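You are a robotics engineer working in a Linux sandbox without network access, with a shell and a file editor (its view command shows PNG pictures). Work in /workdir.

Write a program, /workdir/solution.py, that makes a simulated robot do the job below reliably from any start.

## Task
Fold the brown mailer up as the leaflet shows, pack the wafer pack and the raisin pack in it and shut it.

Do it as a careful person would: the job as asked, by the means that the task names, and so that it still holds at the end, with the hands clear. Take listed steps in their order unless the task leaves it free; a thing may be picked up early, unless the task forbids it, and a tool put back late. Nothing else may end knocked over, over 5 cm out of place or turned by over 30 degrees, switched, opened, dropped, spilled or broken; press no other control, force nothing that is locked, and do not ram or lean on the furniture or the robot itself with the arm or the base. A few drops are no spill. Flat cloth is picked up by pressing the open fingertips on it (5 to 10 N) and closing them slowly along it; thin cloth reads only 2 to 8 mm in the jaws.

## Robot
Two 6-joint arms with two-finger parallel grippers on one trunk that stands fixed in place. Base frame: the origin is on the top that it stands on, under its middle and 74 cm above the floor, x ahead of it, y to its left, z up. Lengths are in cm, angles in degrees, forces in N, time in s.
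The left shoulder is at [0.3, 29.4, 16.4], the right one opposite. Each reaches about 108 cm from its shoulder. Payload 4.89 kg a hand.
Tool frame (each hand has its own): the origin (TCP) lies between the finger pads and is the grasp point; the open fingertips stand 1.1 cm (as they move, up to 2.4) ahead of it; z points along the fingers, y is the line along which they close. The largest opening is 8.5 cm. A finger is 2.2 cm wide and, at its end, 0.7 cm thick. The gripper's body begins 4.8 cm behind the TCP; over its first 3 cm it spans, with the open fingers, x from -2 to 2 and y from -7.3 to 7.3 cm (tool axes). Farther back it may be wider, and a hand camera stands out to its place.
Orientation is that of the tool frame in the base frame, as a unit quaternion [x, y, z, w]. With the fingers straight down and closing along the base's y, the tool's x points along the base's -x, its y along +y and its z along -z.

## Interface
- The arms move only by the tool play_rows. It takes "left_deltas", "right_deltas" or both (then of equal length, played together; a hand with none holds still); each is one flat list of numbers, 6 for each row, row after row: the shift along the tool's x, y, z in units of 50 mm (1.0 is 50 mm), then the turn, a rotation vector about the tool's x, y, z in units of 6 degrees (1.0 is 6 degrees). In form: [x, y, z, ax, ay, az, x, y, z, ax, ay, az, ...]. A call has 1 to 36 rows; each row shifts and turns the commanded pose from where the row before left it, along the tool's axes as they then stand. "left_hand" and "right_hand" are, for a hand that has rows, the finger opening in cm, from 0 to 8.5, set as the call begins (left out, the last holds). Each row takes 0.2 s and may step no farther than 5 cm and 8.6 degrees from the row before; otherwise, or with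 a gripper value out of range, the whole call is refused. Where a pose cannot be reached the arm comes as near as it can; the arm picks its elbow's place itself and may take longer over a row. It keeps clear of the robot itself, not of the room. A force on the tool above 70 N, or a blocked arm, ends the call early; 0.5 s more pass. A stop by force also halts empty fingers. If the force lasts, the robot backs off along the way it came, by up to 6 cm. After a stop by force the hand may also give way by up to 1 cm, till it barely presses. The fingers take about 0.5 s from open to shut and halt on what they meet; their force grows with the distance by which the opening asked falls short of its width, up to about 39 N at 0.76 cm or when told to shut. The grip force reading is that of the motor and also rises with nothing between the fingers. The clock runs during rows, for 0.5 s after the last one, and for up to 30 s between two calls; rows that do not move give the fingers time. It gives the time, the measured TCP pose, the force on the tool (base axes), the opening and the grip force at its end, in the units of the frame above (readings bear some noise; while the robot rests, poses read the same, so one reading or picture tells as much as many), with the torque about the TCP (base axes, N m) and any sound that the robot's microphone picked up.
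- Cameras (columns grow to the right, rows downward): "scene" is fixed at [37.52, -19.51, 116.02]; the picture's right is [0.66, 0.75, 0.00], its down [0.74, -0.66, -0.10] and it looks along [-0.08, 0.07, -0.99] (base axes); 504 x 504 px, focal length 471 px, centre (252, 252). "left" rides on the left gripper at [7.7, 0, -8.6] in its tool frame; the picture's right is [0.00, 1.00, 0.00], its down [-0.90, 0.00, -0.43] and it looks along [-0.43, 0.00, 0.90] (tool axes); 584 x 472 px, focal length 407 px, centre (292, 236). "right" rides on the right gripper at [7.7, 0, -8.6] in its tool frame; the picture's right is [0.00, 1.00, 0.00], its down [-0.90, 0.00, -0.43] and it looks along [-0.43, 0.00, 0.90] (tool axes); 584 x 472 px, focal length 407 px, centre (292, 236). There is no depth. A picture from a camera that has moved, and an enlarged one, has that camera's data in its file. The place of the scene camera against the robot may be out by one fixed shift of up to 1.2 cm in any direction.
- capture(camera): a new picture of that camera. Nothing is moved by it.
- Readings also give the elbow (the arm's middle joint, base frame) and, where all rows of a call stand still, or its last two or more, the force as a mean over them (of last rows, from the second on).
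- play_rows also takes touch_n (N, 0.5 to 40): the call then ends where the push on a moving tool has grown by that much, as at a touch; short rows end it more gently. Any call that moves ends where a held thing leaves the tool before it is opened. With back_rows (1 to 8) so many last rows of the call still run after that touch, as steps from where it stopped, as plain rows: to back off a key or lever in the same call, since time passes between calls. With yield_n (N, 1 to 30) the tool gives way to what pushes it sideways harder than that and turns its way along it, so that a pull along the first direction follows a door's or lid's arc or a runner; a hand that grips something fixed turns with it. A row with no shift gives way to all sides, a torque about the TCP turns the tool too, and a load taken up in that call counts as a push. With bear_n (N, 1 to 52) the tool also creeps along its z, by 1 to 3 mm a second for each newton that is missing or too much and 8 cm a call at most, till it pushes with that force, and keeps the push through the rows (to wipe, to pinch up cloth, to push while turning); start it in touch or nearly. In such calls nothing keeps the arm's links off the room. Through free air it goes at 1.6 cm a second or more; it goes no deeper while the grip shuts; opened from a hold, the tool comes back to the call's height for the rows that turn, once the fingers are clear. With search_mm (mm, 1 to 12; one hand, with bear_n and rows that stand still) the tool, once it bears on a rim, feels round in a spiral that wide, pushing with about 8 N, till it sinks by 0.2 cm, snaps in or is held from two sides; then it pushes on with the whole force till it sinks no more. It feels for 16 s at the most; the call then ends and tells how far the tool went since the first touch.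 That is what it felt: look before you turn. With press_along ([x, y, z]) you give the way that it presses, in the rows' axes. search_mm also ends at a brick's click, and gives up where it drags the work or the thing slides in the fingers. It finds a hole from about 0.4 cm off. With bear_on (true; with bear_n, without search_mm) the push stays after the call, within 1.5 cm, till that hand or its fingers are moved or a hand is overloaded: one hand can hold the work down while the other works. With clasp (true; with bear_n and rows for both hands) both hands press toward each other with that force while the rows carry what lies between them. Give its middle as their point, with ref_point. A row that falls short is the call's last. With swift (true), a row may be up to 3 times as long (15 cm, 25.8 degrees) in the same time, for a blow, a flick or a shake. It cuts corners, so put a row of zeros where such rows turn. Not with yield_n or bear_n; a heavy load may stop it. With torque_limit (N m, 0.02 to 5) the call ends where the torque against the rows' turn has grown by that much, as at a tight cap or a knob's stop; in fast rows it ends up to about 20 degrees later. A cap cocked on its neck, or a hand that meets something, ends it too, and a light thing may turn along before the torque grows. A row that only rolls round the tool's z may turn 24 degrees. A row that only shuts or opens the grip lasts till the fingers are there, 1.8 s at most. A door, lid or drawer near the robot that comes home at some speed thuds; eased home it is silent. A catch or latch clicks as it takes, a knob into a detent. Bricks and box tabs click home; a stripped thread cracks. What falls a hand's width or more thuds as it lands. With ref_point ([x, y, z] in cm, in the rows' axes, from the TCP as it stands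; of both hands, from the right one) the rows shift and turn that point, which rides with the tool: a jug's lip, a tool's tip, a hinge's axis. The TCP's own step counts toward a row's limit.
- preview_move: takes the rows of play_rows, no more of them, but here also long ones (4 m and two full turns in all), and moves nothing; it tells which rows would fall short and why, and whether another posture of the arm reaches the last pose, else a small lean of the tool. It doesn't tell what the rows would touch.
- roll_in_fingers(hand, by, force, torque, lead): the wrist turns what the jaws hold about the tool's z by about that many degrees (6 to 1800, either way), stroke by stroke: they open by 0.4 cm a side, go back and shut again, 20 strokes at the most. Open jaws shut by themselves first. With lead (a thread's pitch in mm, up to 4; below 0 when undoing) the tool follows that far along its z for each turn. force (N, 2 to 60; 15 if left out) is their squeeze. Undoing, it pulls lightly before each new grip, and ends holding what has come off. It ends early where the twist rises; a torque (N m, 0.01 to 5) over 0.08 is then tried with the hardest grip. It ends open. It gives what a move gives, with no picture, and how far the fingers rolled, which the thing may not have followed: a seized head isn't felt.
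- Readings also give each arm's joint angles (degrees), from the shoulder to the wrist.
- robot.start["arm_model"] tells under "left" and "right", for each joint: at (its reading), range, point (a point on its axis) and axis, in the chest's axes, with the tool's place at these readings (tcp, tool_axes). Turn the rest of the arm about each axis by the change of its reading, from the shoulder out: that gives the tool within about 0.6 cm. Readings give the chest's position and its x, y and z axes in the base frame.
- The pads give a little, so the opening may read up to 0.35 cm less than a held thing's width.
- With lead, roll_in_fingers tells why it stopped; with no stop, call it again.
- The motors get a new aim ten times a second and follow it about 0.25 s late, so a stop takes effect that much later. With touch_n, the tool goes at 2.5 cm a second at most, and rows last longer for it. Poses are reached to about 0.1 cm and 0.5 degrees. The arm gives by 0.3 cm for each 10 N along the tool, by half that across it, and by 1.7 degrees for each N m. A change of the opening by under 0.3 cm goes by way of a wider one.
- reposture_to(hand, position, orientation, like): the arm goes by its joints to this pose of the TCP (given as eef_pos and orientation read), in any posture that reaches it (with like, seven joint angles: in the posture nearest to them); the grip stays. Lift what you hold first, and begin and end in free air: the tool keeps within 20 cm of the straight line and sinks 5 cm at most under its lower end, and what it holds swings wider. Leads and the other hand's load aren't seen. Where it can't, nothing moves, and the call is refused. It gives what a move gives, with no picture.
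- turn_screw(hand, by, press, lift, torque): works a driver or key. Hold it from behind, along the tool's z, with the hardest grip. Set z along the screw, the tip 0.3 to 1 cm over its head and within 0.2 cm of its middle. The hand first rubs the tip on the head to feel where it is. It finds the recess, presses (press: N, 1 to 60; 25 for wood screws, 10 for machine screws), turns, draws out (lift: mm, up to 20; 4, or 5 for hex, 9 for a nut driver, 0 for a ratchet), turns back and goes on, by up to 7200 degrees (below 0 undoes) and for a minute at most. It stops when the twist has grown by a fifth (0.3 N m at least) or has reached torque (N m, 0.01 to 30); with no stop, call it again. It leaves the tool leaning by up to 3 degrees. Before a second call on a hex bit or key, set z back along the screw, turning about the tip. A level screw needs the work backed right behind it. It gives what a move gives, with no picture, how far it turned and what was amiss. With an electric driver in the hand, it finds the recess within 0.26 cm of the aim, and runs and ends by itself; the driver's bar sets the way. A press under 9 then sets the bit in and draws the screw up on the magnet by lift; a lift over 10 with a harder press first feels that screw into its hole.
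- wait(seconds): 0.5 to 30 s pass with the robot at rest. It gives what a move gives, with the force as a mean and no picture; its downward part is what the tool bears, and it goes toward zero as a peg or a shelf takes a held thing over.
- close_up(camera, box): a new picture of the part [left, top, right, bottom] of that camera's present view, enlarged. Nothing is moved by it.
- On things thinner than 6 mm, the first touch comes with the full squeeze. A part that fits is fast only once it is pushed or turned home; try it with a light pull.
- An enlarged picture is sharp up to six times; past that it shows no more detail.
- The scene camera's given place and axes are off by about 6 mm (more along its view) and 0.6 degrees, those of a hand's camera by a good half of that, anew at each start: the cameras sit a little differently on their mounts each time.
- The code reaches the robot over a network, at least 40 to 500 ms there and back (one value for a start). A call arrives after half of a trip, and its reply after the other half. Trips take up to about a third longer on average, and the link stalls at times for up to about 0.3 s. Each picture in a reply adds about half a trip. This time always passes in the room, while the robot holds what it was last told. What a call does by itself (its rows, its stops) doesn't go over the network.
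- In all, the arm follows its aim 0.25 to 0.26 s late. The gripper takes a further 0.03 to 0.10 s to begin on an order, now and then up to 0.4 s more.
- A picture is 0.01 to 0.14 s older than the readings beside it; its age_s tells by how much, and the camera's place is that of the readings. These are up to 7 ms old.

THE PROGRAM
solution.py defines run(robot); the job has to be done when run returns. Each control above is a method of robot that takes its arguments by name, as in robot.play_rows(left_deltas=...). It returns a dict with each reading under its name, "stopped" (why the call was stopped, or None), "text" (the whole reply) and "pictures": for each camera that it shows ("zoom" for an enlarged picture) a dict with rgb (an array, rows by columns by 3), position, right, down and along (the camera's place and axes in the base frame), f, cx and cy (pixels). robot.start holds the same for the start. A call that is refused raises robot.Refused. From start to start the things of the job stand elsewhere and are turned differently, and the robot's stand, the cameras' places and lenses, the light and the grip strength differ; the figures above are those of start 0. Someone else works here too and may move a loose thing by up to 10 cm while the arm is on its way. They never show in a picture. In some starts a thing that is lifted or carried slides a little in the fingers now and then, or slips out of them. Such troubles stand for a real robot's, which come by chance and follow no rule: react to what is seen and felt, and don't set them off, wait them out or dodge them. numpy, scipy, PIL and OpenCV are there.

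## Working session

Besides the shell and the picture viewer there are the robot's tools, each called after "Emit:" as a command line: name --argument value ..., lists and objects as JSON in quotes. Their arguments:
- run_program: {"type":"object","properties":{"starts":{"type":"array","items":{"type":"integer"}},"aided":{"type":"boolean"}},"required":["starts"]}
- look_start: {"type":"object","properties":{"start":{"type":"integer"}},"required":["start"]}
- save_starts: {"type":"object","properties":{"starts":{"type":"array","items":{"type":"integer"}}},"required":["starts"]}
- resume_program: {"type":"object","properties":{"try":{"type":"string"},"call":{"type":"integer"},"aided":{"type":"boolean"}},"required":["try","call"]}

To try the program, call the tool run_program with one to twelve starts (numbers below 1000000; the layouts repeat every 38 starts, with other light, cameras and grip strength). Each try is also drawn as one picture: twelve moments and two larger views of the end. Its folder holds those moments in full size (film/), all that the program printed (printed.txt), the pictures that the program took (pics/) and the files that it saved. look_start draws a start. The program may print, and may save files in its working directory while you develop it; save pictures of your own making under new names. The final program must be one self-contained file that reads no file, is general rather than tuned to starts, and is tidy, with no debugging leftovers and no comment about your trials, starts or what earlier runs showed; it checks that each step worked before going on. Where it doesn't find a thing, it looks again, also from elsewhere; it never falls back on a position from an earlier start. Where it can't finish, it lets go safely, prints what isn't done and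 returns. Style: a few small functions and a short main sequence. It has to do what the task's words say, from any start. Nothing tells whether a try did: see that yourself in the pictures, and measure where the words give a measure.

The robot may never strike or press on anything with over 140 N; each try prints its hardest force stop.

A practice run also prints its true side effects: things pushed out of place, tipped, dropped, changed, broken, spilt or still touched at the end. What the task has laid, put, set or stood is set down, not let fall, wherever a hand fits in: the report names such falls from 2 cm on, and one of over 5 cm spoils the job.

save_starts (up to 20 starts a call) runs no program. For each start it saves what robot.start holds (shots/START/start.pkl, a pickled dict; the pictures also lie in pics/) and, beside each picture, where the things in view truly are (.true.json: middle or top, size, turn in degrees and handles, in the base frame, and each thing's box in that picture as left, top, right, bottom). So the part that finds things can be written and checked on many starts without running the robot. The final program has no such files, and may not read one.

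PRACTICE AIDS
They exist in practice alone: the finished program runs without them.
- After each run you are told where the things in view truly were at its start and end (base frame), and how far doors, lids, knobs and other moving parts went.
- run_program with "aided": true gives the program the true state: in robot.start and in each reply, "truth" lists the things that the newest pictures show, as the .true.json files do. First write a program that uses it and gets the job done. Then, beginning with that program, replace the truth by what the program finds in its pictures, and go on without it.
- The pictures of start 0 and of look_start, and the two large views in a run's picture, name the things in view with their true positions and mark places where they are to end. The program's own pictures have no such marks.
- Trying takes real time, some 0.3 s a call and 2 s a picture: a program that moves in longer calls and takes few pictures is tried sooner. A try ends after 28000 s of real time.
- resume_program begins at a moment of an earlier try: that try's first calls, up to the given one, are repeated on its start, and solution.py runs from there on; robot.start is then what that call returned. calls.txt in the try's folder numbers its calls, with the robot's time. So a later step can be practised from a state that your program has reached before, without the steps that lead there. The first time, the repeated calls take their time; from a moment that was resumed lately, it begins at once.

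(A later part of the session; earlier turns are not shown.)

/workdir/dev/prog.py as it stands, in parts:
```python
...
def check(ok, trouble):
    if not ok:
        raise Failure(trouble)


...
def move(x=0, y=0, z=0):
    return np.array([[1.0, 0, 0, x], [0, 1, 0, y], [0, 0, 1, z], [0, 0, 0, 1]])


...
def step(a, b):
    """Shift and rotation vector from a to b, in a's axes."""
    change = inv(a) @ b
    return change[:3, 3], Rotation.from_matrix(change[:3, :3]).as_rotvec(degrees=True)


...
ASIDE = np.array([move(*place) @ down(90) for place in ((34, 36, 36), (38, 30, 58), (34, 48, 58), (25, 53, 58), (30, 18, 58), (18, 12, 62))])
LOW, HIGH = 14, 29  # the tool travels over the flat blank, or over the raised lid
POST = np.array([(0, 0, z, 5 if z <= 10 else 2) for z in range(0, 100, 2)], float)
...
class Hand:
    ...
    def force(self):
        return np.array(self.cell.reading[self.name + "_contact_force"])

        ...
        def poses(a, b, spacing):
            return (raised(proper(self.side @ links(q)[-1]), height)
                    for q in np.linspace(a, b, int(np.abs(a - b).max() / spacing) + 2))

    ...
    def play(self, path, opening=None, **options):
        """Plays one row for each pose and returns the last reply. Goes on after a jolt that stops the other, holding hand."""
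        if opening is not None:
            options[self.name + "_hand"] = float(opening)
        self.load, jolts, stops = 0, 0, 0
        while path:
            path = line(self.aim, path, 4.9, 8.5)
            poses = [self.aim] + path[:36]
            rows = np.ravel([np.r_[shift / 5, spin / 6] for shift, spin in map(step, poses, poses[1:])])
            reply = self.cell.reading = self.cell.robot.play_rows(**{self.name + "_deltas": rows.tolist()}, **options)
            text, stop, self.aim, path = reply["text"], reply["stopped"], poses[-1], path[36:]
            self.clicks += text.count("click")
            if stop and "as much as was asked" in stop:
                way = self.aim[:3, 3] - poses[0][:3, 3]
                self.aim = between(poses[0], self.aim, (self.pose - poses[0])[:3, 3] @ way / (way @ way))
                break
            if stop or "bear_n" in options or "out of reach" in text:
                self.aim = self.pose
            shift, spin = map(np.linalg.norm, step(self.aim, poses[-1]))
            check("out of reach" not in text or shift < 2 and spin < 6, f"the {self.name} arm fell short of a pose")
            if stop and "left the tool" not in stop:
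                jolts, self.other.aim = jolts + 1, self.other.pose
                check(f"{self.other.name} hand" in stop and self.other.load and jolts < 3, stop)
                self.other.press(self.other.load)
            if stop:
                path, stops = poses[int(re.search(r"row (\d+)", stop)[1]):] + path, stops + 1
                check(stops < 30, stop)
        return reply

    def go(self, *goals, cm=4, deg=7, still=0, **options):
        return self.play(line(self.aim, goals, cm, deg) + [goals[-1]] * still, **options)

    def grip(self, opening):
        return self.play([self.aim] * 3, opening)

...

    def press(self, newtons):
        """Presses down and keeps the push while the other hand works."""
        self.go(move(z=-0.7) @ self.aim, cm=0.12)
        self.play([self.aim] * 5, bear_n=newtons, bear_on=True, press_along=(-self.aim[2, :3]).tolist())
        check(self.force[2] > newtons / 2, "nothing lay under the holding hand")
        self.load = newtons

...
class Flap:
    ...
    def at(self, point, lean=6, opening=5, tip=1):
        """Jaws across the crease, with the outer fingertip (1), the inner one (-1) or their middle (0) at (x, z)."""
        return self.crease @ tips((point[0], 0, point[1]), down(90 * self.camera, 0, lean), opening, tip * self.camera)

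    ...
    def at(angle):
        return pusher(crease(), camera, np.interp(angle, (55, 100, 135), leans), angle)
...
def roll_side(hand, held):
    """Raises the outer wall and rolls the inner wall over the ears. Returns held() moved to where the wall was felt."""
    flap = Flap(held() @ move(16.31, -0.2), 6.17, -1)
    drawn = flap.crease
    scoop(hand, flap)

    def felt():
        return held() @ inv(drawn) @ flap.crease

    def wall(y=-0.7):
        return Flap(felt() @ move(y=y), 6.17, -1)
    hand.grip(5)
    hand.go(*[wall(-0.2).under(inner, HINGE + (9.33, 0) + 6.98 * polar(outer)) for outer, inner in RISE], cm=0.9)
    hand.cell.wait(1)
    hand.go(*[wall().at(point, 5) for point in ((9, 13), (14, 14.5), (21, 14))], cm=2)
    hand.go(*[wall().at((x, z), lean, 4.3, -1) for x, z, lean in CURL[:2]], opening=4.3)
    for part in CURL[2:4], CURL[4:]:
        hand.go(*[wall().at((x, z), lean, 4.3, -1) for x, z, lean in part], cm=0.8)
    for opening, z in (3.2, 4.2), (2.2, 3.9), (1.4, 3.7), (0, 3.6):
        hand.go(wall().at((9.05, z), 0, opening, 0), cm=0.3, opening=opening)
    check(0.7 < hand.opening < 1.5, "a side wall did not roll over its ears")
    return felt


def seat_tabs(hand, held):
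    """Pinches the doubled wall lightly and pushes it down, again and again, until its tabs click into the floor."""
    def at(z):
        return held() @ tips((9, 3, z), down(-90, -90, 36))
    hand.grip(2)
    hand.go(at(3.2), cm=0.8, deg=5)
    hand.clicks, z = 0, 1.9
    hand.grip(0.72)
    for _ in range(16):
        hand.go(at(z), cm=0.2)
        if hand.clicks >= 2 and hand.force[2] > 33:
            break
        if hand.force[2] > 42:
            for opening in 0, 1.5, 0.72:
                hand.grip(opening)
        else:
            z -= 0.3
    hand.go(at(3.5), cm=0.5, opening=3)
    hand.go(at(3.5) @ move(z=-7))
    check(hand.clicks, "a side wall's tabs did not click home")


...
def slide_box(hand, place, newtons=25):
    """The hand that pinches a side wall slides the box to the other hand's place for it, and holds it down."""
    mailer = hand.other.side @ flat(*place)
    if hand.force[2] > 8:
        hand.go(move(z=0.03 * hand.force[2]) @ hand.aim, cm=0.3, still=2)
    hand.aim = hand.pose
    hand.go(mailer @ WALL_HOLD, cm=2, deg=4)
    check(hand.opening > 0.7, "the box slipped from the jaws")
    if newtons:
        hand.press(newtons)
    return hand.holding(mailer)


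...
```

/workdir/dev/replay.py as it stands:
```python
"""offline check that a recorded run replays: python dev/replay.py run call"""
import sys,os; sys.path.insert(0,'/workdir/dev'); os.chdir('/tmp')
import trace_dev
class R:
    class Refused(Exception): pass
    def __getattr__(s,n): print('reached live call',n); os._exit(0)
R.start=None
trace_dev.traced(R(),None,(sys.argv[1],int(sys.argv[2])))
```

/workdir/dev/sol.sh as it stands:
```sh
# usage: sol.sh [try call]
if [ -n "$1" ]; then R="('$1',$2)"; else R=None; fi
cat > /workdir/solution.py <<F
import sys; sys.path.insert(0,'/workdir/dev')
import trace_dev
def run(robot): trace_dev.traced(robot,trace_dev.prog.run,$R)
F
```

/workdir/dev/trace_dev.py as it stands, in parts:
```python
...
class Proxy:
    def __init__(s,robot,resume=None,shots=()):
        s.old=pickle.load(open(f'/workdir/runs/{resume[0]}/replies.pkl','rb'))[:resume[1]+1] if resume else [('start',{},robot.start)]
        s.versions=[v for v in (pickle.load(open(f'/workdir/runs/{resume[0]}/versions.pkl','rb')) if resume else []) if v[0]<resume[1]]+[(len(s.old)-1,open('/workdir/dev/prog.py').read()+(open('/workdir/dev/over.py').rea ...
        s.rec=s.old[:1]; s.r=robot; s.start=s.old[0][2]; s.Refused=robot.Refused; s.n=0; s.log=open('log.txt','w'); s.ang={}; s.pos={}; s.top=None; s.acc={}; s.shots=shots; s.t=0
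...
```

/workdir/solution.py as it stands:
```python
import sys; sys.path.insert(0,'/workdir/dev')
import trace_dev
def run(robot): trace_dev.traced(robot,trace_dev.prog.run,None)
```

```bash
cd /workdir && sed -n '/^31 /,/^156 /p' runs/093_start46/log.txt | grep -v "travel" | cut -c1-150;  sed -n '/^352 /,/^441 /p' runs/093_start46/log.txt | grep -v "travel" | cut -c1-150
```

```text
31 fetch>drag_blank capture scene  | 
    = fit 11.65,9.17,-91.59,-1.99 
32 move_pack>find_pack capture scene  | 
    = spot_pack 28.12,38.03,60.16 False
37 find_pack>view capture left  | 
    = spot_pack 23.70,38.65,9.97 True
42 move_pack>pick capture right  | 
    = spot_pack 23.57,39.16,9.64 True
43 move_pack>pick   r:28.2,39.9,5.9 F-0,0,0 o8.52/0 | 
44 move_pack>pick   r:27.4,39.9,2.9 F-0,0,0 o8.52/0 | 
45 pick>grip   r:27.5,39.9,3.0 F-1,-1,2 o3.94/20 | W(23.7,39.3,0.9,-170) 
46 lay>carry   r:31.5,43.5,5.9 F-0,-0,1 o3.94/20 | W(28.1,45.4,3.8,150) 
47 lay>carry   r:31.4,43.5,3.9 F-1,1,-0 o3.94/20 | W(28.1,45.4,1.8,150) 
48 lay>carry   r:31.4,43.5,3.0 F-0,0,0 o3.94/20 | W(28.1,45.5,0.9,150) !! touch 6
49 back_off>grip   r:31.4,43.5,2.9 F-0,0,1 o8.52/0 | 
50 lay>back_off   r:33.0,42.5,9.7 F-1,-0,0 o8.52/0 | 
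53 move_pack>find_pack capture scene  | 
    = spot_pack None 
56 find_pack>view capture left  | 
    = spot_pack None 
61 find_pack>view capture right  | 
    = spot_pack 13.93,-24.59,22.03 True
66 move_pack>pick capture left  | 
    = spot_pack 13.47,-25.01,22.15 True
67 move_pack>pick   l:14.7,-24.4,5.8 F0,1,0 o8.53/0 | 
68 move_pack>pick   l:14.0,-24.7,2.9 F-0,-0,-0 o8.53/0 | 
69 pick>grip   l:14.0,-24.7,3.0 F0,-1,0 o4.19/21 | 
70 lay>carry   l:28.4,-45.0,6.0 F0,-0,-1 o4.19/20 | R(28.1,-45.2,3.9,30) 
71 lay>carry   l:28.5,-45.1,4.1 F0,-0,-1 o4.19/21 | R(28.2,-45.3,2.0,30) 
72 lay>carry   l:28.6,-45.1,3.0 F-1,-0,0 o4.19/21 | R(28.2,-45.3,0.9,30) !! touch 6
73 back_off>grip   l:28.5,-45.1,3.0 F-0,-0,-0 o8.52/0 | 
74 lay>back_off   l:30.1,-44.0,9.8 F-0,0,-1 o8.52/0 | 
81 nudge>press   l:26.0,9.3,1.3 F0,2,6 o8.59/2 | 
82 nudge>press   l:26.0,9.3,1.3 F-2,0,15 o8.59/1 | 
83 drag_blank>nudge   l:14.4,9.4,1.3 F4,1,13 o8.67/4 | M(4.0,9.6,0.2,-91) 
89 measure>view capture right  | 
92 measure>view capture right  | 
    = fit 3.64,9.46,-91.11,-0.05 
    = fit 4.39,9.98,-91.41,0.00 
    = find_blank 4.01,9.72,-91.26 
93 fetch>drag_blank capture scene  | 
    = fit 3.41,8.87,-91.08,-1.34 
96 hold>press   r:18.9,3.8,1.8 F-1,0,4 o8.52/0 | 
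97 hold>press   r:18.9,3.7,1.7 F-3,-1,40 o8.55/1 | 
98 fetch>drag_blank capture scene  | 
    = fit 3.47,8.81,-91.38,-1.49 
101 scoop>land   l:31.0,9.1,3.0 F1,0,0 o5.0/0 | 
102 scoop>land   l:30.9,9.1,2.4 F-0,-0,-1 o5.0/0 | !! touch 9
    = land 6.16,0.06 
103 scoop>bear_on_edge   l:30.9,9.1,2.4 F-1,1,3 o5.0/0 | 
104 scoop>bear_on_edge   l:30.2,9.2,2.4 F4,-0,1 o5.1/2 | 
105 scoop>bear_on_edge   l:30.1,9.2,2.4 F14,3,-0 o5.25/8 | 
106 scoop>bear_on_edge   l:30.0,9.2,2.3 F18,4,1 o5.26/9 | 
    = bear_on_edge 4.68,5.54 
107 drag_blank>scoop   l:26.9,9.3,7.4 F7,2,7 o5.12/5 | M(3.8,9.6,0.2,-91) tf=63 
108 drag_blank>scoop   l:31.1,9.2,4.8 F1,-0,-0 o4.98/0 | tf=29 
109 drag_blank>scoop   l:29.6,9.2,2.6 F0,-1,1 o4.98/0 | 
110 scoop>take   l:27.0,9.2,5.6 F1,-1,-2 o5.06/1 | tf=62 
111 take>grip   l:26.8,9.3,5.7 F-3,-1,2 o0.34/30 | tf=89 
112 fetch>drag_blank   l:26.8,9.3,5.7 F-3,-0,0 o0.34/30 | 
115 fetch>drag_blank   l:3.8,18.4,5.7 F1,0,2 o0.29/30 | M(11.2,-3.3,0.2,19) 
116 fetch>drag_blank   l:-3.7,15.8,5.7 F1,0,6 o0.3/30 | M(19.3,14.8,0.2,88) 
117 back_off>grip   l:-3.7,15.9,5.7 F-0,-1,0 o4.02/0 | M(20.7,14.9,0.2,88) tf=53 
118 drag_blank>back_off   l:-3.6,15.9,9.7 F-0,-1,-0 o4.02/0 | 
123 measure>view capture right  | 
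126 measure>view capture right  | 
    = fit 20.54,14.60,87.68,0.15 
    = fit 21.15,14.94,87.40,0.27 
    = find_blank 20.84,14.77,87.54 
127 fetch>drag_blank capture scene  | 
    = fit 20.30,13.98,87.84,-1.40 
130 hold>press   r:15.2,13.3,1.8 F-1,-1,5 o8.52/0 | 
131 hold>press   r:15.3,13.3,1.7 F-4,-5,40 o8.55/1 | 
132 fetch>drag_blank capture scene  | 
    = fit 20.51,14.13,88.26,-1.85 
135 scoop>land   l:31.0,17.4,3.0 F0,1,1 o4.98/0 | 
136 scoop>land   l:31.0,17.4,2.4 F-0,1,0 o4.98/0 | !! touch 8
    = land 6.72,0.05 
137 scoop>bear_on_edge   l:31.0,17.4,2.4 F-1,1,3 o4.98/0 | 
138 scoop>bear_on_edge   l:30.4,17.4,2.4 F7,-1,-0 o5.13/4 | 
139 scoop>bear_on_edge   l:30.2,17.4,2.4 F19,1,1 o5.25/9 | 
    = bear_on_edge 5.41,6.30 
140 drag_blank>scoop   l:26.9,17.6,7.9 F8,1,6 o5.08/5 | fw=62 
141 drag_blank>scoop   l:31.3,17.4,4.8 F1,0,0 o4.98/0 | fw=28 
142 drag_blank>scoop   l:29.8,17.4,2.8 F-0,-1,-0 o4.98/0 | 
143 scoop>take   l:26.6,17.6,6.3 F2,0,0 o5.05/1 | fw=66 
144 take>grip   l:26.6,17.6,6.3 F-1,0,3 o0.31/30 | fw=89 
145 fetch>drag_blank   l:28.4,17.5,6.0 F-1,1,4 o0.29/30 | fw=71 
148 fetch>drag_blank   l:28.8,-14.2,6.0 F1,2,5 o0.29/30 | M(21.3,-17.3,0.2,92) 
149 back_off>grip   l:28.8,-14.2,6.0 F-1,1,0 o4.02/0 | M(20.3,-17.3,0.2,92) fw=45 
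150 drag_blank>back_off   l:30.0,-14.1,9.8 F0,0,0 o4.02/0 | 
153 measure>view capture left  | 
156 measure>view capture left  | 
352 slide_box   r:13.4,-14.0,3.9 F1,-0,4 o0.96/35 | 
353 slide_box   r:26.0,-11.7,4.2 F0,0,-0 o0.96/35 | M(21.1,-4.1,0.3,115 tilt1) 
354 back_off>grip   r:26.0,-11.7,4.2 F-0,1,0 o3.05/0 | lwt=90 lid=-21 
355 back_off   r:29.0,-10.1,10.3 F1,-0,-0 o3.05/0 | 
358 move_pack>find_pack capture scene  | 
    = spot_pack 31.09,42.22,61.24 False
361 find_pack>view capture left  | 
    = spot_pack 27.95,45.17,150.25 True
366 move_pack>pick capture left  | 
    = spot_pack 27.70,45.46,150.16 True
367 move_pack>pick   l:30.0,44.2,5.5 F-0,0,1 o8.49/0 | 
368 move_pack>pick   l:28.8,44.9,2.9 F0,-0,0 o8.49/0 | 
369 pick>grip   l:28.7,45.0,3.0 F1,-1,3 o3.96/20 | 
370 deliver>carry   l:21.9,-5.0,11.8 F1,-0,-0 o3.93/20 | W(21.6,-4.2,9.5,115) 
371 deliver>carry   l:22.0,-4.9,4.1 F-0,-0,0 o3.93/20 | M(21.0,-4.3,0.2,115) W(21.6,-4.1,1.9,115) 
372 deliver>carry   l:22.0,-5.0,3.5 F0,-0,0 o3.94/20 | W(21.6,-4.2,1.2,115) !! touch 5
373 move_pack>deliver   l:22.0,-5.0,3.6 F1,-1,-0 o3.94/19 | 
374 deliver>grip   l:22.0,-5.0,3.6 F1,-0,0 o4.84/0 | M(21.5,-4.2,0.2,113) W(22.0,-4.1,1.2,114) lid=-23 
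375 move_pack>deliver   l:25.5,-3.3,12.0 F0,-0,-0 o4.84/0 | llw=98 
376 deliver>look_into capture left  | 
    = spot_pack 21.68,-4.12,114.22 True
    = look_into -0.18,-0.12 
379 pack_box>push_back   l:24.7,-2.6,3.2 F0,0,0 o0.02/28 | 
380 pack_box>push_back   l:23.6,-3.1,4.3 F1,0,0 o0.02/28 | W(19.5,-5.3,1.2,116) 
381 pack_box>push_back   l:24.7,-2.6,12.3 F-0,-1,-0 o0.02/28 | 
382 move_pack>find_pack capture scene  | 
    = spot_pack None 
386 find_pack>view capture left  | 
    = spot_pack None 
391 find_pack>view capture right  | 
    = spot_pack 28.44,-45.12,29.17 True
396 move_pack>pick capture right  | 
    = spot_pack 28.10,-45.14,29.35 True
397 move_pack>pick   r:29.1,-44.4,5.8 F0,0,1 o8.54/0 | 
398 move_pack>pick   r:28.5,-44.8,2.9 F0,0,1 o8.54/0 | 
399 pick>grip   r:28.5,-44.8,2.9 F-0,1,0 o4.19/21 | R(28.1,-45.0,0.9,29) 
400 lay>carry   r:27.4,-26.7,5.9 F-0,0,-0 o4.19/21 | R(27.0,-26.9,3.9,29) 
401 lay>carry   r:27.4,-26.7,4.0 F-0,-0,-0 o4.19/21 | R(27.1,-26.9,2.0,29) 
402 lay>carry   r:27.4,-26.7,2.9 F-1,1,1 o4.19/21 | R(27.1,-26.9,0.9,29) !! touch 6
403 back_off>grip   r:27.5,-26.7,2.9 F1,-0,0 o8.55/0 | 
404 lay>back_off   r:28.9,-25.8,9.7 F0,0,-0 o8.55/0 | 
407 move_pack>find_pack capture scene  | 
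    = spot_pack 26.81,-26.63,21.17 False
410 find_pack>view capture right  | 
    = spot_pack 27.30,-26.73,28.91 True
415 move_pack>pick capture left  | 
    = spot_pack 26.93,-27.07,28.93 True
416 move_pack>pick   l:26.9,-27.1,5.3 F-0,-1,0 o8.52/0 | 
417 move_pack>pick   l:26.9,-27.1,2.2 F1,-0,0 o8.52/0 | 
418 pick>grip   l:26.9,-27.1,2.3 F-1,0,2 o6.23/21 | R(26.8,-27.0,0.9,29) 
419 deliver>carry   l:28.5,-20.6,11.3 F-0,-0,-0 o5.55/0 | R(28.1,-22.1,0.9,102) !! left-tool 20
420 deliver>carry   l:23.9,-2.9,11.0 F-0,0,0 o5.55/0 | 
421 deliver>grip   l:23.9,-2.9,11.0 F-2,0,-0 o7.06/0 | 
422 move_pack>deliver   l:25.1,-2.3,11.8 F0,0,0 o7.06/0 | 
423 deliver>look_into capture left  | 
    = spot_pack None 
    = look_into None 
424 move_pack>find_pack capture scene  | 
    = spot_pack 26.95,-22.65,102.55 True
429 move_pack>pick capture left  | 
    = spot_pack 28.09,-22.26,102.04 True
430 move_pack>pick   l:28.1,-22.2,5.4 F0,-1,1 o8.51/0 | 
431 move_pack>pick   l:28.0,-22.2,2.4 F-1,0,1 o8.51/0 | 
432 pick>grip   l:28.0,-22.2,2.5 F0,-0,1 o6.16/20 | 
433 deliver>carry   l:24.0,-2.8,11.1 F-1,1,-0 o6.16/20 | R(24.1,-2.7,9.6,115) 
434 deliver>carry   l:24.0,-2.7,3.7 F-0,-0,0 o6.16/21 | R(24.1,-2.7,2.2,115) 
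435 deliver>carry   l:23.9,-2.8,2.8 F1,-0,1 o6.16/20 | R(24.0,-2.8,1.2,115) !! touch 6
436 move_pack>deliver   l:23.1,-3.2,2.9 F0,-0,-0 o6.16/20 | R(23.3,-3.1,1.4,115) 
437 deliver>grip   l:23.1,-3.2,2.9 F-0,-0,0 o7.0/0 | R(23.3,-3.1,1.2,115) 
438 move_pack>deliver   l:25.2,-2.3,12.0 F1,0,0 o7.0/0 | tf=60 
439 deliver>look_into capture left  | 
    = spot_pack 23.14,-3.32,114.85 True
    = look_into -0.08,-1.77 
```

```bash
cd /workdir && python - <<'E'
s=open('dev/prog.py').read()
def rep(a,b,n=1):
    global s
    assert s.count(a)==n,(s.count(a),a)
    s=s.replace(a,b)
a=s.index('    hand.clicks, z = 0, 1.9'); b=s.index('    hand.go(at(3.5), cm=0.5, opening=3)')
s=s[:a]+'''    hand.clicks = 0
    hand.grip(0.72)
    for _ in range(8):
        clicked = hand.clicks >= 2
        hand.go(at(1.6), cm=0.3)
        hand.bear(46, 8)
        if clicked:
            break
        for opening in (0, 1.5, 0.72) * (hand.clicks < 2):
            hand.grip(opening)
'''+s[b:]
rep('''                path, stops = poses[int(re.search(r"row (\\d+)", stop)[1]):] + path, stops + 1
                check(stops < 30, stop)
''','''                path, stops = poses[int(re.search(r"row (\\d+)", stop)[1]) + (stops > 2):] + path, stops + 1
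''')
rep('''    def press(self, newtons):
        """Presses down and keeps the push while the other hand works."""
        self.go(move(z=-0.7) @ self.aim, cm=0.12)
        self.play([self.aim] * 5, bear_n=newtons, bear_on=True, press_along=(-self.aim[2, :3]).tolist())
''','''    def bear(self, newtons, rows, **options):
        self.play([self.aim] * rows, bear_n=newtons, press_along=(-self.aim[2, :3]).tolist(), **options)

    def press(self, newtons):
        """Presses down and keeps the push while the other hand works."""
        self.go(move(z=-0.7) @ self.aim, cm=0.12)
        self.bear(newtons, 5, bear_on=True)
''')
open('dev/prog.py','w').write(s)
E
cat > dev/over.py <<'E'

def take_over(*a): raise KeyError
E
bash dev/sol.sh 089_start72 164
```

```text
(no output)
```

Emit:
resume_program --try "runs/089_start72" --call 164 --aided true

```text
start 72: the program ran to its end; ended at 468 s after 64 calls; force stops 0; side effects: none; picture: runs/094_start72/film.png
truly, at the start (base frame, cm): brown mailer middle [16.9, -11.1, 0.2], turned 110.0 degrees; wafer pack middle [15.7, -62.7, 0.9], turned -44.0 degrees; brown mailer inside top [16.6, -11.3, 0.3], turned 110.0 degrees; raisin pack middle [23.0, 13.1, 0.9], turned 12.0 degrees; brown mailer front wall middle [25.2, -8.1, 0.2], turned to 0.0 degrees (shut 90.0, open 0.0); brown mailer left front ear middle [29.1, -18.9, 0.2], turned to -0.0 degrees (shut 90.0, open 0.0); brown mailer right front ear middle [21.0, 2.7, 0.2], turned to -0.0 degrees (shut 90.0, open 0.0); brown mailer left outer wall middle [21.3, -22.8, 0.2], turned to -0.0 degrees (shut 90.0, open 0.0); brown mailer right outer wall middle [12.6, 0.6, 0.2], turned to -0.0 degrees (shut 90.0, open 0.0); brown mailer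 left wall top middle [22.5, -26.1, 0.2], turned to 0.0 degrees (shut 90.0, open 0.0); brown mailer right wall top middle [11.3, 3.9, 0.2], turned to 0.0 degrees (shut 90.0, open 0.0); brown mailer left inner wall middle [23.7, -29.3, 0.2], turned to 0.0 degrees (shut 90.0, open 0.0)
truly, at the end (base frame, cm): brown mailer middle [26.9, -16.0, 0.2], turned 89.0 degrees; wafer pack middle [15.7, -62.7, 0.9], turned -44.0 degrees; brown mailer inside top [26.5, -16.0, 0.3], turned 89.0 degrees; raisin pack middle [28.6, 45.2, 0.9], turned 150.0 degrees; brown mailer tuck flap middle [15.2, -15.8, 19.1], turned to 0.9 degrees (shut 90.0, open 0.0); brown mailer right lid wing middle [18.6, -5.3, 11.5], turned to 0.1 degrees (shut 90.0, open 0.0); brown mailer left lid wing middle [18.2, -26.4, 11.5], turned to 0.0 degrees (shut 90.0, open 0.0); brown mailer right inner wall middle [27.1, -4.9, 7.5], turned to 75.7 degrees (shut 90.0, open 0.0); brown mailer lid middle [18.4, -15.9, 11.5], turned to -18.2 degrees (shut 90.0, open 0.0); brown mailer left wall top middle [26.7, -25.1, 6.5], turned to 89.2 degrees (shut 90.0, open 0.0); brown mailer right wall top middle [27.1, -2.5, 5.3], turned to 15.7 degrees (shut 90.0, open 0.0); brown mailer left front ear middle [30.1, -25.1, 3.4], turned to 89.4 degrees (shut 90.0, open 0.0); brown mailer left inner wall middle [26.7, -24.7, 3.4], turned to 90.2 degrees (shut 90.0, open 0.0); brown mailer left outer wall middle [26.7, -25.4, 3.3], turned to 89.5 degrees (shut 90.0, open 0.0); brown mailer right front ear middle [30.5, -7.0, 3.4], turned to 86.6 degrees (shut 90.0, open 0.0); brown mailer right back ear middle [23.6, -6.9, 3.4], turned to 87.7 degrees (shut 90.0, open 0.0)
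truly, parts that move: brown mailer front wall turns from 90 (shut) to 0 (open) degrees: 0 at the start, 0 to 84.6 on the way, 84.6 at the end; brown mailer left front ear turns from 90 (shut) to 0 (open) degrees: -0 at the start, -0 to 90 on the way, 89.4 at the end; brown mailer right front ear turns from 90 (shut) to 0 (open) degrees: -0 at the start, -0 to 86.6 on the way, 86.6 at the end; brown mailer left outer wall turns from 90 (shut) to 0 (open) degrees: -0 at the start, -0 to 90.4 on the way, 89.5 at the end; brown mailer right outer wall turns from 90 (shut) to 0 (open) degrees: -0 at the start, -0 to 90.4 on the way, 50.3 at the end; brown mailer left wall top turns from 90 (shut) to 0 (open) degrees: 0 at the start, 0 to 90.3 on the way, 89.2 at the end; brown mailer right wall top turns from 90 (shut) to 0 (open) degrees: 0 at the start, 0 to 34.1 on the way, 15.7 at the end; brown mailer left inner wall turns from 90 (shut) to 0 (open) degrees: 0 at the start, 0 to 125.1 on the way, 90.2 at the end
[141-164] 335s fold_side>roll_side M(27.2,16.4,0.2,84) liw=125 lwt=44 low=90 lfe=89 lbe=89
[165-176] 364s fold_side>seat_tabs lwt=90 liw=91 bw=83 fw=83
[177-182] 378s take_over M(27.3,16.8,0.2,84)
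[183-185] 385s slide_box M(26.8,-16.1,0.2,89)
[186-197] 414s fold_side>fold_ears rbe=92
FAILED at call 222 Failure('a side wall did not roll over its ears') @ fold_box:1173>fold_side:1013>roll_side:986>check:22
[198-222] 459s fold_side>roll_side M(26.9,-16.1,0.2,89) riw=130 rwt=34 row=89 rbe=89 fw=84 bw=84
Not done: folding the mailer, packing it, shutting it (a side wall did not roll over its ears)
[223-228] 468s let_go rwt=16 riw=76 row=51
```

```bash
cd /workdir; sed -n '/^165 /,$p' runs/094_start72/log.txt | cut -c1-200
```

```text
165 seat_tabs>grip   r:27.3,7.3,6.0 F0,2,0 o2.03/1 | lwt=50 liw=117 bw=81 
166 fold_side>seat_tabs   r:25.1,7.7,5.0 F-0,0,1 o2.03/0 | liw=121 lwt=48 
167 seat_tabs>grip   r:25.1,7.7,5.0 F0,-3,0 o1.12/7 | lwt=55 
168 fold_side>seat_tabs   r:25.0,7.6,3.7 F-2,-5,11 o1.02/6 | lwt=58 
169 seat_tabs>bear   r:25.2,7.6,3.3 F-9,-11,44 o1.06/7 | liw=112 lwt=67 
170 seat_tabs>grip   r:25.2,7.6,3.3 F-8,-14,46 o0.98/20 | 
171 seat_tabs>grip   r:25.3,7.8,3.2 F-6,-7,40 o1.47/1 | liw=102 lwt=78 fw=83 bw=83 
172 seat_tabs>grip   r:25.3,7.7,3.1 F-5,-10,40 o1.13/6 | liw=93 lwt=88 !! heard: click, click
173 fold_side>seat_tabs   r:25.2,7.7,3.2 F-5,-15,36 o1.14/8 | 
174 seat_tabs>bear   r:25.2,7.8,3.2 F-9,-17,48 o1.14/10 | liw=91 lwt=90 
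175 fold_side>seat_tabs   r:25.1,8.1,4.0 F-1,0,0 o3.05/0 | 
176 fold_side>seat_tabs   r:29.6,7.6,9.4 F-0,-0,0 o3.05/0 | 
177 take_over>travel   r:31.6,7.3,12.2 F0,-1,1 o4.06/0 | 
178 take_over>travel   r:31.1,7.4,10.3 F0,1,0 o4.06/0 | 
179 take_over   r:27.6,7.8,4.1 F0,0,0 o4.06/0 | 
180 take_over>grip   r:27.6,7.4,4.1 F-1,-12,2 o0.94/21 | 
181 rest>travel   l:29.8,25.0,27.8 F0,1,0 o0.01/17 | M(27.3,16.8,0.2,84) 
182 rest>travel   l:30.0,25.0,28.0 F0,0,-0 o0.01/17 | 
183 slide_box   r:27.7,-25.1,4.2 F-1,0,-0 o0.94/21 | M(26.8,-16.1,0.2,89) 
184 slide_box>press   r:27.8,-25.1,4.1 F-5,0,21 o0.94/20 | 
185 press>bear   r:27.8,-25.1,4.0 F-5,-0,23 o0.94/21 | 
186 fold_ears>travel   l:17.1,0.5,28.8 F-0,-0,-1 o0.01/16 | 
187 fold_ears>travel   l:16.6,0.0,3.6 F0,0,-0 o0.01/16 | 
188 fold_side>fold_ears   l:23.3,-1.4,3.6 F-1,0,0 o0.01/16 | rbe=38 
189 fold_side>fold_ears   l:23.9,-9.0,4.5 F0,1,-1 o0.01/16 | rbe=164 
190 fold_side>fold_ears wait   | 
191 fold_side>fold_ears   l:26.0,-4.9,10.4 F1,1,-1 o0.01/16 | rbe=92 
192 fold_ears>travel   l:36.5,-6.0,11.2 F1,-0,1 o0.01/16 | 
193 fold_ears>travel   l:37.0,-5.7,3.7 F0,0,-0 o0.01/17 | 
194 fold_side>fold_ears   l:30.3,-2.9,3.7 F0,0,-0 o0.01/16 | 
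195 fold_side>fold_ears   l:30.2,-8.8,5.3 F-1,1,-0 o0.01/17 | 
196 fold_side>fold_ears wait   | 
197 fold_side>fold_ears   l:29.3,-4.9,10.5 F0,-1,-0 o0.01/17 | 
198 land>travel   l:27.7,4.7,14.0 F1,0,0 o5.0/0 | 
199 land>travel   l:27.7,4.8,3.5 F1,1,0 o5.0/0 | 
200 scoop>land   l:27.8,4.8,3.0 F0,0,-0 o5.0/0 | 
201 scoop>land   l:27.8,4.8,2.4 F-0,-0,1 o5.0/0 | !! touch 7
    = land 6.67,0.02 
202 scoop>bear_on_edge   l:27.7,4.8,2.4 F2,-0,2 o5.03/0 | 
203 scoop>bear_on_edge   l:27.8,4.0,2.4 F-1,3,6 o5.12/3 | 
204 scoop>bear_on_edge   l:27.8,3.8,2.3 F2,11,4 o5.33/6 | 
205 scoop>bear_on_edge   l:27.7,3.6,2.2 F1,14,2 o5.41/8 | 
206 scoop>bear_on_edge   l:27.7,3.5,2.2 F-1,16,5 o5.46/9 | 
    = bear_on_edge 4.92,5.67 
207 roll_side>scoop   l:27.6,-0.2,7.7 F-0,1,1 o5.09/1 | M(26.9,-16.3,0.2,89) riw=57 rwt=10 row=2 
208 roll_side>scoop   l:27.8,4.5,4.9 F-0,-1,-1 o5.03/0 | riw=26 rwt=0 row=-0 
209 roll_side>scoop   l:27.7,3.0,2.8 F-0,0,0 o5.03/0 | 
210 scoop>take   l:27.6,-0.1,6.3 F-1,1,-0 o5.1/1 | riw=48 rwt=8 row=10 
211 take>grip   l:27.6,-0.1,6.2 F-0,2,0 o0.27/16 | riw=73 rwt=12 row=5 
212 roll_side>grip   l:27.6,-0.1,6.2 F-0,0,-0 o4.99/0 | riw=53 rwt=6 row=7 
213 fold_side>roll_side   l:27.5,-12.4,11.4 F-0,1,1 o4.99/0 | riw=60 rwt=8 row=84 
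214 fold_side>roll_side wait   | 
215 fold_side>roll_side   l:28.0,2.0,16.2 F-0,0,0 o4.99/0 | riw=36 rwt=1 row=42 
216 fold_side>roll_side   l:28.1,5.2,10.1 F0,0,1 o4.27/0 | 
217 fold_side>roll_side   l:28.0,-3.3,11.3 F0,0,-0 o4.27/0 | riw=42 rwt=3 row=74 
218 fold_side>roll_side   l:28.1,-7.2,6.6 F1,-1,3 o4.31/1 | rwt=10 riw=124 row=87 rbe=89 
219 fold_side>roll_side   l:28.1,-7.5,6.4 F1,-3,1 o3.26/2 | M(26.9,-16.1,0.2,89) riw=134 row=89 fw=84 bw=84 
220 fold_side>roll_side   l:28.0,-7.5,6.3 F-4,-7,1 o2.36/3 | rwt=16 riw=137 
221 fold_side>roll_side   l:28.1,-7.4,6.2 F-2,-8,1 o1.83/9 | rwt=24 riw=134 
222 fold_side>roll_side   l:28.1,-7.3,6.1 F-2,-3,4 o1.6/18 | rwt=34 riw=130 
223 back_off>grip   l:28.1,-7.3,6.1 F-0,-1,1 o3.58/0 | rwt=25 riw=121 
224 let_go>back_off   l:27.9,-7.1,10.9 F0,0,0 o3.58/0 | riw=78 rwt=16 row=51 
225 let_go   l:28.0,-7.3,28.6 F-1,0,-0 o3.58/0 | riw=76 
226 back_off>grip   r:27.9,-25.1,2.9 F3,1,12 o2.97/0 | 
227 let_go>back_off   r:30.1,-25.4,6.5 F0,-0,0 o2.97/0 | 
228 let_go   r:29.9,-25.1,28.1 F0,0,-0 o2.97/0 | 
```

```bash
cd /workdir && rm dev/over.py && python - <<'E'
s=open('dev/prog.py').read()
def rep(a,b,n=1):
    global s
    assert s.count(a)==n,(s.count(a),a)
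    s=s.replace(a,b)
rep('''            if stop or "bear_n" in options or "out of reach" in text:
                self.aim = self.pose
            shift, spin = map(np.linalg.norm, step(self.aim, poses[-1]))
''','''            if stop or "out of reach" in text:
                self.aim = self.pose
            elif "bear_n" in options:
                self.aim = move(z=(self.pose - self.aim)[2, 3] - GIVE * self.force[2]) @ self.aim
            shift, spin = map(np.linalg.norm, step(self.aim, poses[-1]))
''')
rep('''LOW, HIGH = 14, 29''','''GIVE = 0.03  # cm for each newton
LOW, HIGH = 14, 29''')
rep('move(z=0.03 * hand.force[2])','move(z=GIVE * hand.force[2])')
rep('check(0.7 < hand.opening < 1.5, "a side wall did not roll over its ears")','check(0.7 < hand.opening < 2.2, "a side wall did not roll over its ears")')
open('dev/prog.py','w').write(s)
E
bash dev/sol.sh 093_start70 156; python -u dev/replay.py 093_start70 156 | tail -2
```

```text
[134-156] 318s fold_side>roll_side liw=124 lwt=42 low=90 lfe=89
reached live call play_rows
```

Emit:
resume_program --try "runs/093_start70" --call 156 --aided true

```text
start 70: the program ran to its end; ended at 757 s after 214 calls; force stops 0; side effects: none; picture: runs/095_start70/film.png
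truly, at the start (base frame, cm): brown mailer middle [20.1, -4.6, 0.2], turned 98.0 degrees; wafer pack middle [-0.3, -29.1, 0.9], turned -40.0 degrees; brown mailer inside top [19.7, -4.6, 0.3], turned 98.0 degrees
truly, at the end (base frame, cm): brown mailer middle [24.9, 4.2, 0.2], turned 65.0 degrees; brown mailer right wall top middle [28.8, 12.4, 6.5], turned to 88.8 degrees (shut 90.0, open 0.0); brown mailer right back ear middle [25.6, 13.8, 3.4], turned to 89.4 degrees (shut 90.0, open 0.0); brown mailer right outer wall middle [28.9, 12.7, 3.3], turned to 89.5 degrees (shut 90.0, open 0.0); brown mailer right lid wing middle [27.6, 11.7, 4.2], turned to 96.9 degrees (shut 90.0, open 0.0); brown mailer right inner wall middle [28.6, 12.0, 3.4], turned to 90.5 degrees (shut 90.0, open 0.0); brown mailer right front ear middle [31.9, 10.9, 3.4], turned to 89.4 degrees (shut 90.0, open 0.0); brown mailer lid middle [24.2, 4.5, 6.5], turned to 95.2 degrees (shut 90.0, open 0.0)
truly, parts that move: brown mailer right inner wall turns from 90 (shut) to 0 (open) degrees: 0 at the start, 0 to 136.8 on the way, 90.5 at the end; brown mailer right front ear turns from 90 (shut) to 0 (open) degrees: -0 at the start, -71.1 to 154.4 on the way, 89.4 at the end; brown mailer right wall top turns from 90 (shut) to 0 (open) degrees: 0 at the start, 0 to 91.3 on the way, 88.8 at the end; brown mailer right outer wall turns from 90 (shut) to 0 (open) degrees: -0 at the start, -0 to 90.4 on the way, 89.5 at the end; brown mailer right back ear turns from 90 (shut) to 0 (open) degrees: 0 at the start, -54.1 to 161 on the way, 89.4 at the end; brown mailer front wall turns from 90 (shut) to 0 (open) degrees: 0 at the start, 0 to 160.7 on the way, 84.5 at the end; brown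 mailer left inner wall turns from 90 (shut) to 0 (open) degrees: 0 at the start, 0 to 129.6 on the way, 93 at the end; brown mailer left wall top turns from 90 (shut) to 0 (open) degrees: 0 at the start, -1.3 to 87.8 on the way, 86.4 at the end
[134-156] 318s fold_side>roll_side liw=124 lwt=42 low=90 lfe=89
[157-174] 352s fold_side>seat_tabs lwt=84 liw=94 bw=82 M(27.5,16.3,0.2,84)
[175-180] 366s take_over M(27.4,16.5,0.2,84) lid=-17
[181-183] 374s slide_box M(27.0,-16.0,0.2,89)
[184-195] 404s fold_side>fold_ears rbe=90 rfe=86 fw=84
[196-219] 449s fold_side>roll_side M(27.1,-15.9,0.2,89) riw=130 rwt=36 row=89 rfe=89 bw=84
[220-233] 469s fold_side>seat_tabs rwt=90 M(27.1,-15.9,0.2,90) riw=91 lwt=86
[234-235] 475s rest
[236-239] 483s slide_box M(26.9,-7.1,0.3,51 tilt1)
[240-247] 503s fold_wing M(27.1,-7.0,0.2,50) rlw=97 lid=-20
[248-257] 529s fold_tuck_flap lid=-16 tf=62
[258-265] 545s take_over liw=93 lwt=88
[266-268] 553s slide_box M(27.1,6.9,0.2,130)
[269-276] 574s fold_wing llw=98 lid=-20
[277-278] 580s make_way
[279-280] 586s slide_box M(24.9,4.1,0.4,65 tilt1)
[281-282] 589s back_off M(24.9,4.1,0.2,65)
[283-284] 594s pack_box>make_way
[285-312] 639s pack_box>put_in Leaf(-27.7,-16.0,13.3,96) W(25.1,4.2,1.2,-115)
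[313-317] 649s pack_box>push_back W(22.8,5.4,1.2,-116)
[318-333] 677s pack_box>put_in R(26.2,3.3,1.2,-115)
[334-335] 682s pack_box>make_way
[336-341] 692s shut>find_box
[342-360] 733s shut>swing_lid lfe=91 W(22.7,5.4,1.2,-115) tf=83 lid=95
[361-368] 748s shut>find_box lfe=89
[369-370] 757s make_way
```

```bash
cd /workdir; grep -E "seat_tabs|take_over|slide_box|bear " runs/095_start70/log.txt | grep -v travel | cut -c1-200; sed -n '/move_pack>find_pack/,$p' runs/095_start70/log.txt | grep -E "pick|carry|deliver|spot|look_into" | grep -v travel | tail -70 | cut -c1-170
```

```text
157 seat_tabs>grip   r:27.2,7.2,5.9 F-0,2,0 o2.06/1 | lwt=49 liw=118 bw=81 
158 fold_side>seat_tabs   r:24.9,7.6,5.0 F1,2,1 o2.06/1 | liw=122 lwt=47 
159 seat_tabs>grip   r:24.9,7.5,5.0 F1,-1,0 o1.02/8 | lwt=56 
160 fold_side>seat_tabs   r:24.9,7.5,3.7 F-0,-4,8 o0.9/7 | liw=120 lwt=59 
161 seat_tabs>bear   r:25.1,7.5,3.3 F-7,-9,45 o0.9/7 | liw=113 lwt=67 
162 seat_tabs>grip   r:25.1,7.5,3.3 F-5,-13,43 o0.9/27 | M(27.5,16.3,0.1,84) liw=111 lwt=69 bw=82 
163 seat_tabs>grip   r:25.1,7.5,3.5 F-1,-1,3 o1.52/1 | liw=113 lwt=64 
164 seat_tabs>grip   r:25.1,7.5,3.5 F0,-2,4 o0.92/6 | liw=116 
165 fold_side>seat_tabs   r:25.0,7.5,3.5 F2,-4,2 o0.96/6 | M(27.4,16.3,0.2,83) liw=109 lwt=71 
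166 seat_tabs>bear   r:25.1,7.5,3.2 F-1,-2,4 o0.96/7 | liw=101 lwt=79 !! heard: click, click | left-tool 8
167 seat_tabs>bear   r:25.0,7.5,3.3 F-9,-8,18 o0.93/7 | 
168 fold_side>seat_tabs   r:24.9,7.5,3.5 F-2,-5,0 o0.95/6 | 
169 seat_tabs>bear   r:25.0,7.5,3.3 F-1,-2,4 o0.95/7 | liw=98 lwt=82 !! left-tool 4
170 seat_tabs>bear   r:25.0,7.5,3.2 F-2,-3,3 o0.95/7 | liw=96 lwt=84 !! left-tool 4
171 seat_tabs>bear   r:25.0,7.5,3.3 F-1,-3,4 o0.95/6 | !! left-tool 2
172 seat_tabs>bear   r:24.9,7.6,3.3 F-6,-7,16 o0.95/7 | 
173 fold_side>seat_tabs   r:25.0,7.8,5.4 F-0,-0,-0 o3.05/0 | M(27.5,16.3,0.2,84) liw=94 
174 fold_side>seat_tabs   r:29.4,7.3,11.2 F0,1,1 o3.05/0 | 
177 take_over   r:27.4,7.5,4.4 F-0,0,1 o4.06/0 | 
178 take_over>grip   r:27.4,7.3,4.3 F-0,-7,2 o0.95/28 | M(27.5,16.3,0.2,84) 
181 slide_box   r:27.8,-25.0,4.3 F-0,3,6 o0.95/28 | M(27.0,-16.0,0.2,89) 
182 slide_box>press   r:27.8,-25.0,4.3 F-6,-1,29 o0.95/28 | 
183 press>bear   r:27.8,-25.0,4.3 F-6,-1,28 o0.95/27 | 
220 seat_tabs>grip   l:28.1,-7.2,6.2 F0,-3,0 o2.08/1 | rwt=30 
221 fold_side>seat_tabs   l:25.8,-7.2,5.2 F2,-4,2 o2.08/2 | M(27.1,-15.9,0.2,90) rwt=36 
222 seat_tabs>grip   l:25.7,-7.0,5.1 F-1,3,2 o1.25/12 | riw=125 rwt=50 
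223 fold_side>seat_tabs   l:25.8,-6.9,3.7 F-0,5,9 o0.99/8 | riw=121 rwt=58 
224 seat_tabs>bear   l:25.9,-6.9,3.3 F0,3,1 o0.97/7 | riw=93 rwt=88 !! heard: click, click | left-tool 4
225 seat_tabs>bear   l:25.9,-6.9,3.3 F0,2,1 o0.97/7 | riw=91 lwt=86 rwt=90 !! left-tool 3
226 seat_tabs>bear   l:25.9,-6.9,3.2 F-0,3,3 o0.97/7 | !! left-tool 3
227 seat_tabs>bear   l:25.8,-7.0,3.3 F0,10,13 o0.91/7 | 
228 fold_side>seat_tabs   l:25.8,-7.0,3.5 F-0,8,0 o0.98/7 | 
229 seat_tabs>bear   l:25.8,-7.0,3.2 F0,3,4 o0.98/7 | !! left-tool 5
230 seat_tabs>bear   l:25.8,-7.0,3.2 F-0,4,5 o0.98/7 | !! left-tool 4
231 seat_tabs>bear   l:25.8,-7.0,3.2 F-4,9,16 o0.98/7 | 
232 fold_side>seat_tabs   l:25.7,-7.3,5.6 F-0,-1,0 o3.06/0 | 
233 fold_side>seat_tabs   l:29.7,-7.2,11.3 F-1,0,0 o3.06/0 | 
236 slide_box   r:27.8,-24.9,4.1 F-0,1,-0 o0.95/28 | M(27.1,-15.9,0.2,89) 
237 slide_box   r:21.9,-14.6,4.2 F0,-1,0 o0.95/28 | M(26.9,-7.1,0.3,51 tilt1) 
238 slide_box>press   r:21.9,-14.5,4.0 F-2,2,16 o0.95/27 | 
239 press>bear   r:21.9,-14.5,4.0 F-5,1,26 o0.95/28 | 
260 take_over   l:33.5,-0.7,4.2 F-0,-0,0 o3.96/0 | 
261 take_over>grip   l:33.6,-0.7,4.2 F2,1,0 o0.93/28 | lwt=88 
263 take_over>back_off   r:24.4,-17.0,9.0 F1,0,-1 o3.03/0 | 
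266 slide_box   l:22.0,14.6,4.4 F0,0,-1 o0.93/28 | M(27.1,7.1,0.4,130) 
267 slide_box>press   l:22.0,14.5,4.0 F-2,3,15 o0.93/28 | M(27.1,6.9,0.2,130) 
268 press>bear   l:22.1,14.5,4.0 F-6,1,26 o0.93/28 | 
279 slide_box   l:22.0,14.4,4.0 F-0,-1,1 o0.93/28 | 
280 slide_box   l:29.6,11.8,4.2 F-0,1,-2 o0.93/28 | M(24.9,4.1,0.4,65 tilt1) 
347 press>bear   r:20.8,-5.5,7.1 F-3,-2,29 o8.55/1 | lfe=91 
    = spot_pack 3.36,26.08,109.78 True
24 move_pack>pick capture left  | 
    = spot_pack 1.82,27.60,110.71 True
29 move_pack>pick capture left  | 
    = spot_pack 1.97,27.44,110.68 True
30 move_pack>pick   l:3.5,23.4,4.1 F0,-1,0 o8.5/0 | 
31 move_pack>pick   l:2.7,25.8,2.5 F1,0,-0 o8.5/0 | 
32 pick>grip   l:2.7,25.8,2.5 F-1,0,0 o4.2/16 | 
33 lay>carry   l:28.9,44.1,5.7 F0,0,-0 o4.2/16 | R(28.1,45.5,4.0,-60) 
34 lay>carry   l:28.9,44.1,3.8 F0,0,0 o4.2/17 | R(28.0,45.5,2.1,-60) 
35 lay>carry   l:28.9,44.1,2.5 F0,-1,-0 o4.2/16 | R(28.1,45.5,0.9,-60) !! touch 6
    = spot_pack 0.28,-30.82,140.03 True
288 move_pack>pick capture right  | 
    = spot_pack 0.54,-29.24,139.98 True
289 move_pack>pick   r:-3.9,-23.9,5.0 F0,0,0 o8.53/0 | 
290 move_pack>pick   r:-2.9,-25.6,2.8 F-1,0,-0 o8.53/0 | 
291 pick>grip   r:-2.9,-25.6,2.8 F-0,0,1 o3.94/16 | W(-0.5,-29.7,0.9,-60) 
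292 lay>carry   r:23.6,-23.2,5.8 F-0,-0,1 o3.94/16 | W(25.9,-27.1,2.9,-60 tilt14) 
293 lay>carry   r:23.6,-23.3,3.7 F-0,-0,1 o3.94/16 | W(25.9,-27.3,1.4,-60 tilt5) 
294 lay>carry   r:23.5,-23.3,2.9 F0,-0,1 o3.94/16 | W(25.8,-27.3,0.9,-60) !! touch 6
    = spot_pack 26.42,-29.08,119.75 True
302 move_pack>pick capture right  | 
    = spot_pack 26.48,-27.30,120.30 True
303 move_pack>pick   r:25.0,-25.0,5.5 F0,0,0 o8.53/0 | 
304 move_pack>pick   r:25.9,-26.4,2.9 F-1,0,-0 o8.53/0 | 
305 pick>grip   r:25.9,-26.4,3.0 F0,1,1 o3.96/16 | W(26.3,-27.1,0.9,-60) 
306 deliver>carry   r:25.4,5.0,11.5 F1,-1,-1 o3.96/16 | W(25.1,4.3,9.5,-115) 
307 deliver>carry   r:25.3,4.9,4.2 F-0,-0,-0 o3.96/16 | W(25.0,4.2,2.1,-115) 
308 deliver>carry   r:25.4,5.0,3.3 F0,0,1 o3.96/16 | W(25.1,4.2,1.2,-115) !! touch 5
309 move_pack>deliver   r:25.5,5.0,3.3 F0,0,-1 o3.96/16 | 
310 deliver>grip   r:25.4,5.0,3.3 F0,0,-0 o4.76/0 | 
311 move_pack>deliver   r:29.1,3.3,12.0 F-0,0,-0 o4.76/0 | 
312 deliver>look_into capture right  | 
    = spot_pack 25.37,3.97,65.34 True
    = look_into 0.13,-0.35 
    = spot_pack 29.05,44.29,120.10 True
323 move_pack>pick capture left  | 
    = spot_pack 28.48,45.39,120.10 True
324 move_pack>pick   l:29.1,45.7,5.4 F-0,-1,-0 o8.5/0 | 
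325 move_pack>pick   l:28.7,45.5,2.5 F1,0,-0 o8.5/0 | 
326 pick>grip   l:28.7,45.5,2.5 F-0,-0,1 o6.21/18 | R(28.2,45.2,0.9,-60) 
327 deliver>carry   l:27.5,2.8,11.2 F1,0,1 o6.21/18 | R(26.9,3.1,9.6,-116) 
328 deliver>carry   l:27.5,2.8,3.7 F1,1,-1 o6.21/18 | R(27.0,3.1,2.0,-116) 
329 deliver>carry   l:27.6,2.7,2.9 F-0,0,-0 o6.21/17 | R(27.0,3.0,1.2,-115) !! touch 5
330 move_pack>deliver   l:26.7,3.1,3.0 F0,0,-0 o6.21/18 | R(26.2,3.3,1.4,-116) 
331 deliver>grip   l:26.7,3.1,3.0 F-0,2,0 o6.99/0 | R(26.2,3.3,1.2,-115) 
332 move_pack>deliver   l:28.9,2.4,11.9 F0,-0,0 o6.99/0 | 
333 deliver>look_into capture left  | 
    = spot_pack 26.22,2.94,64.86 True
    = look_into -0.45,-1.55 
```

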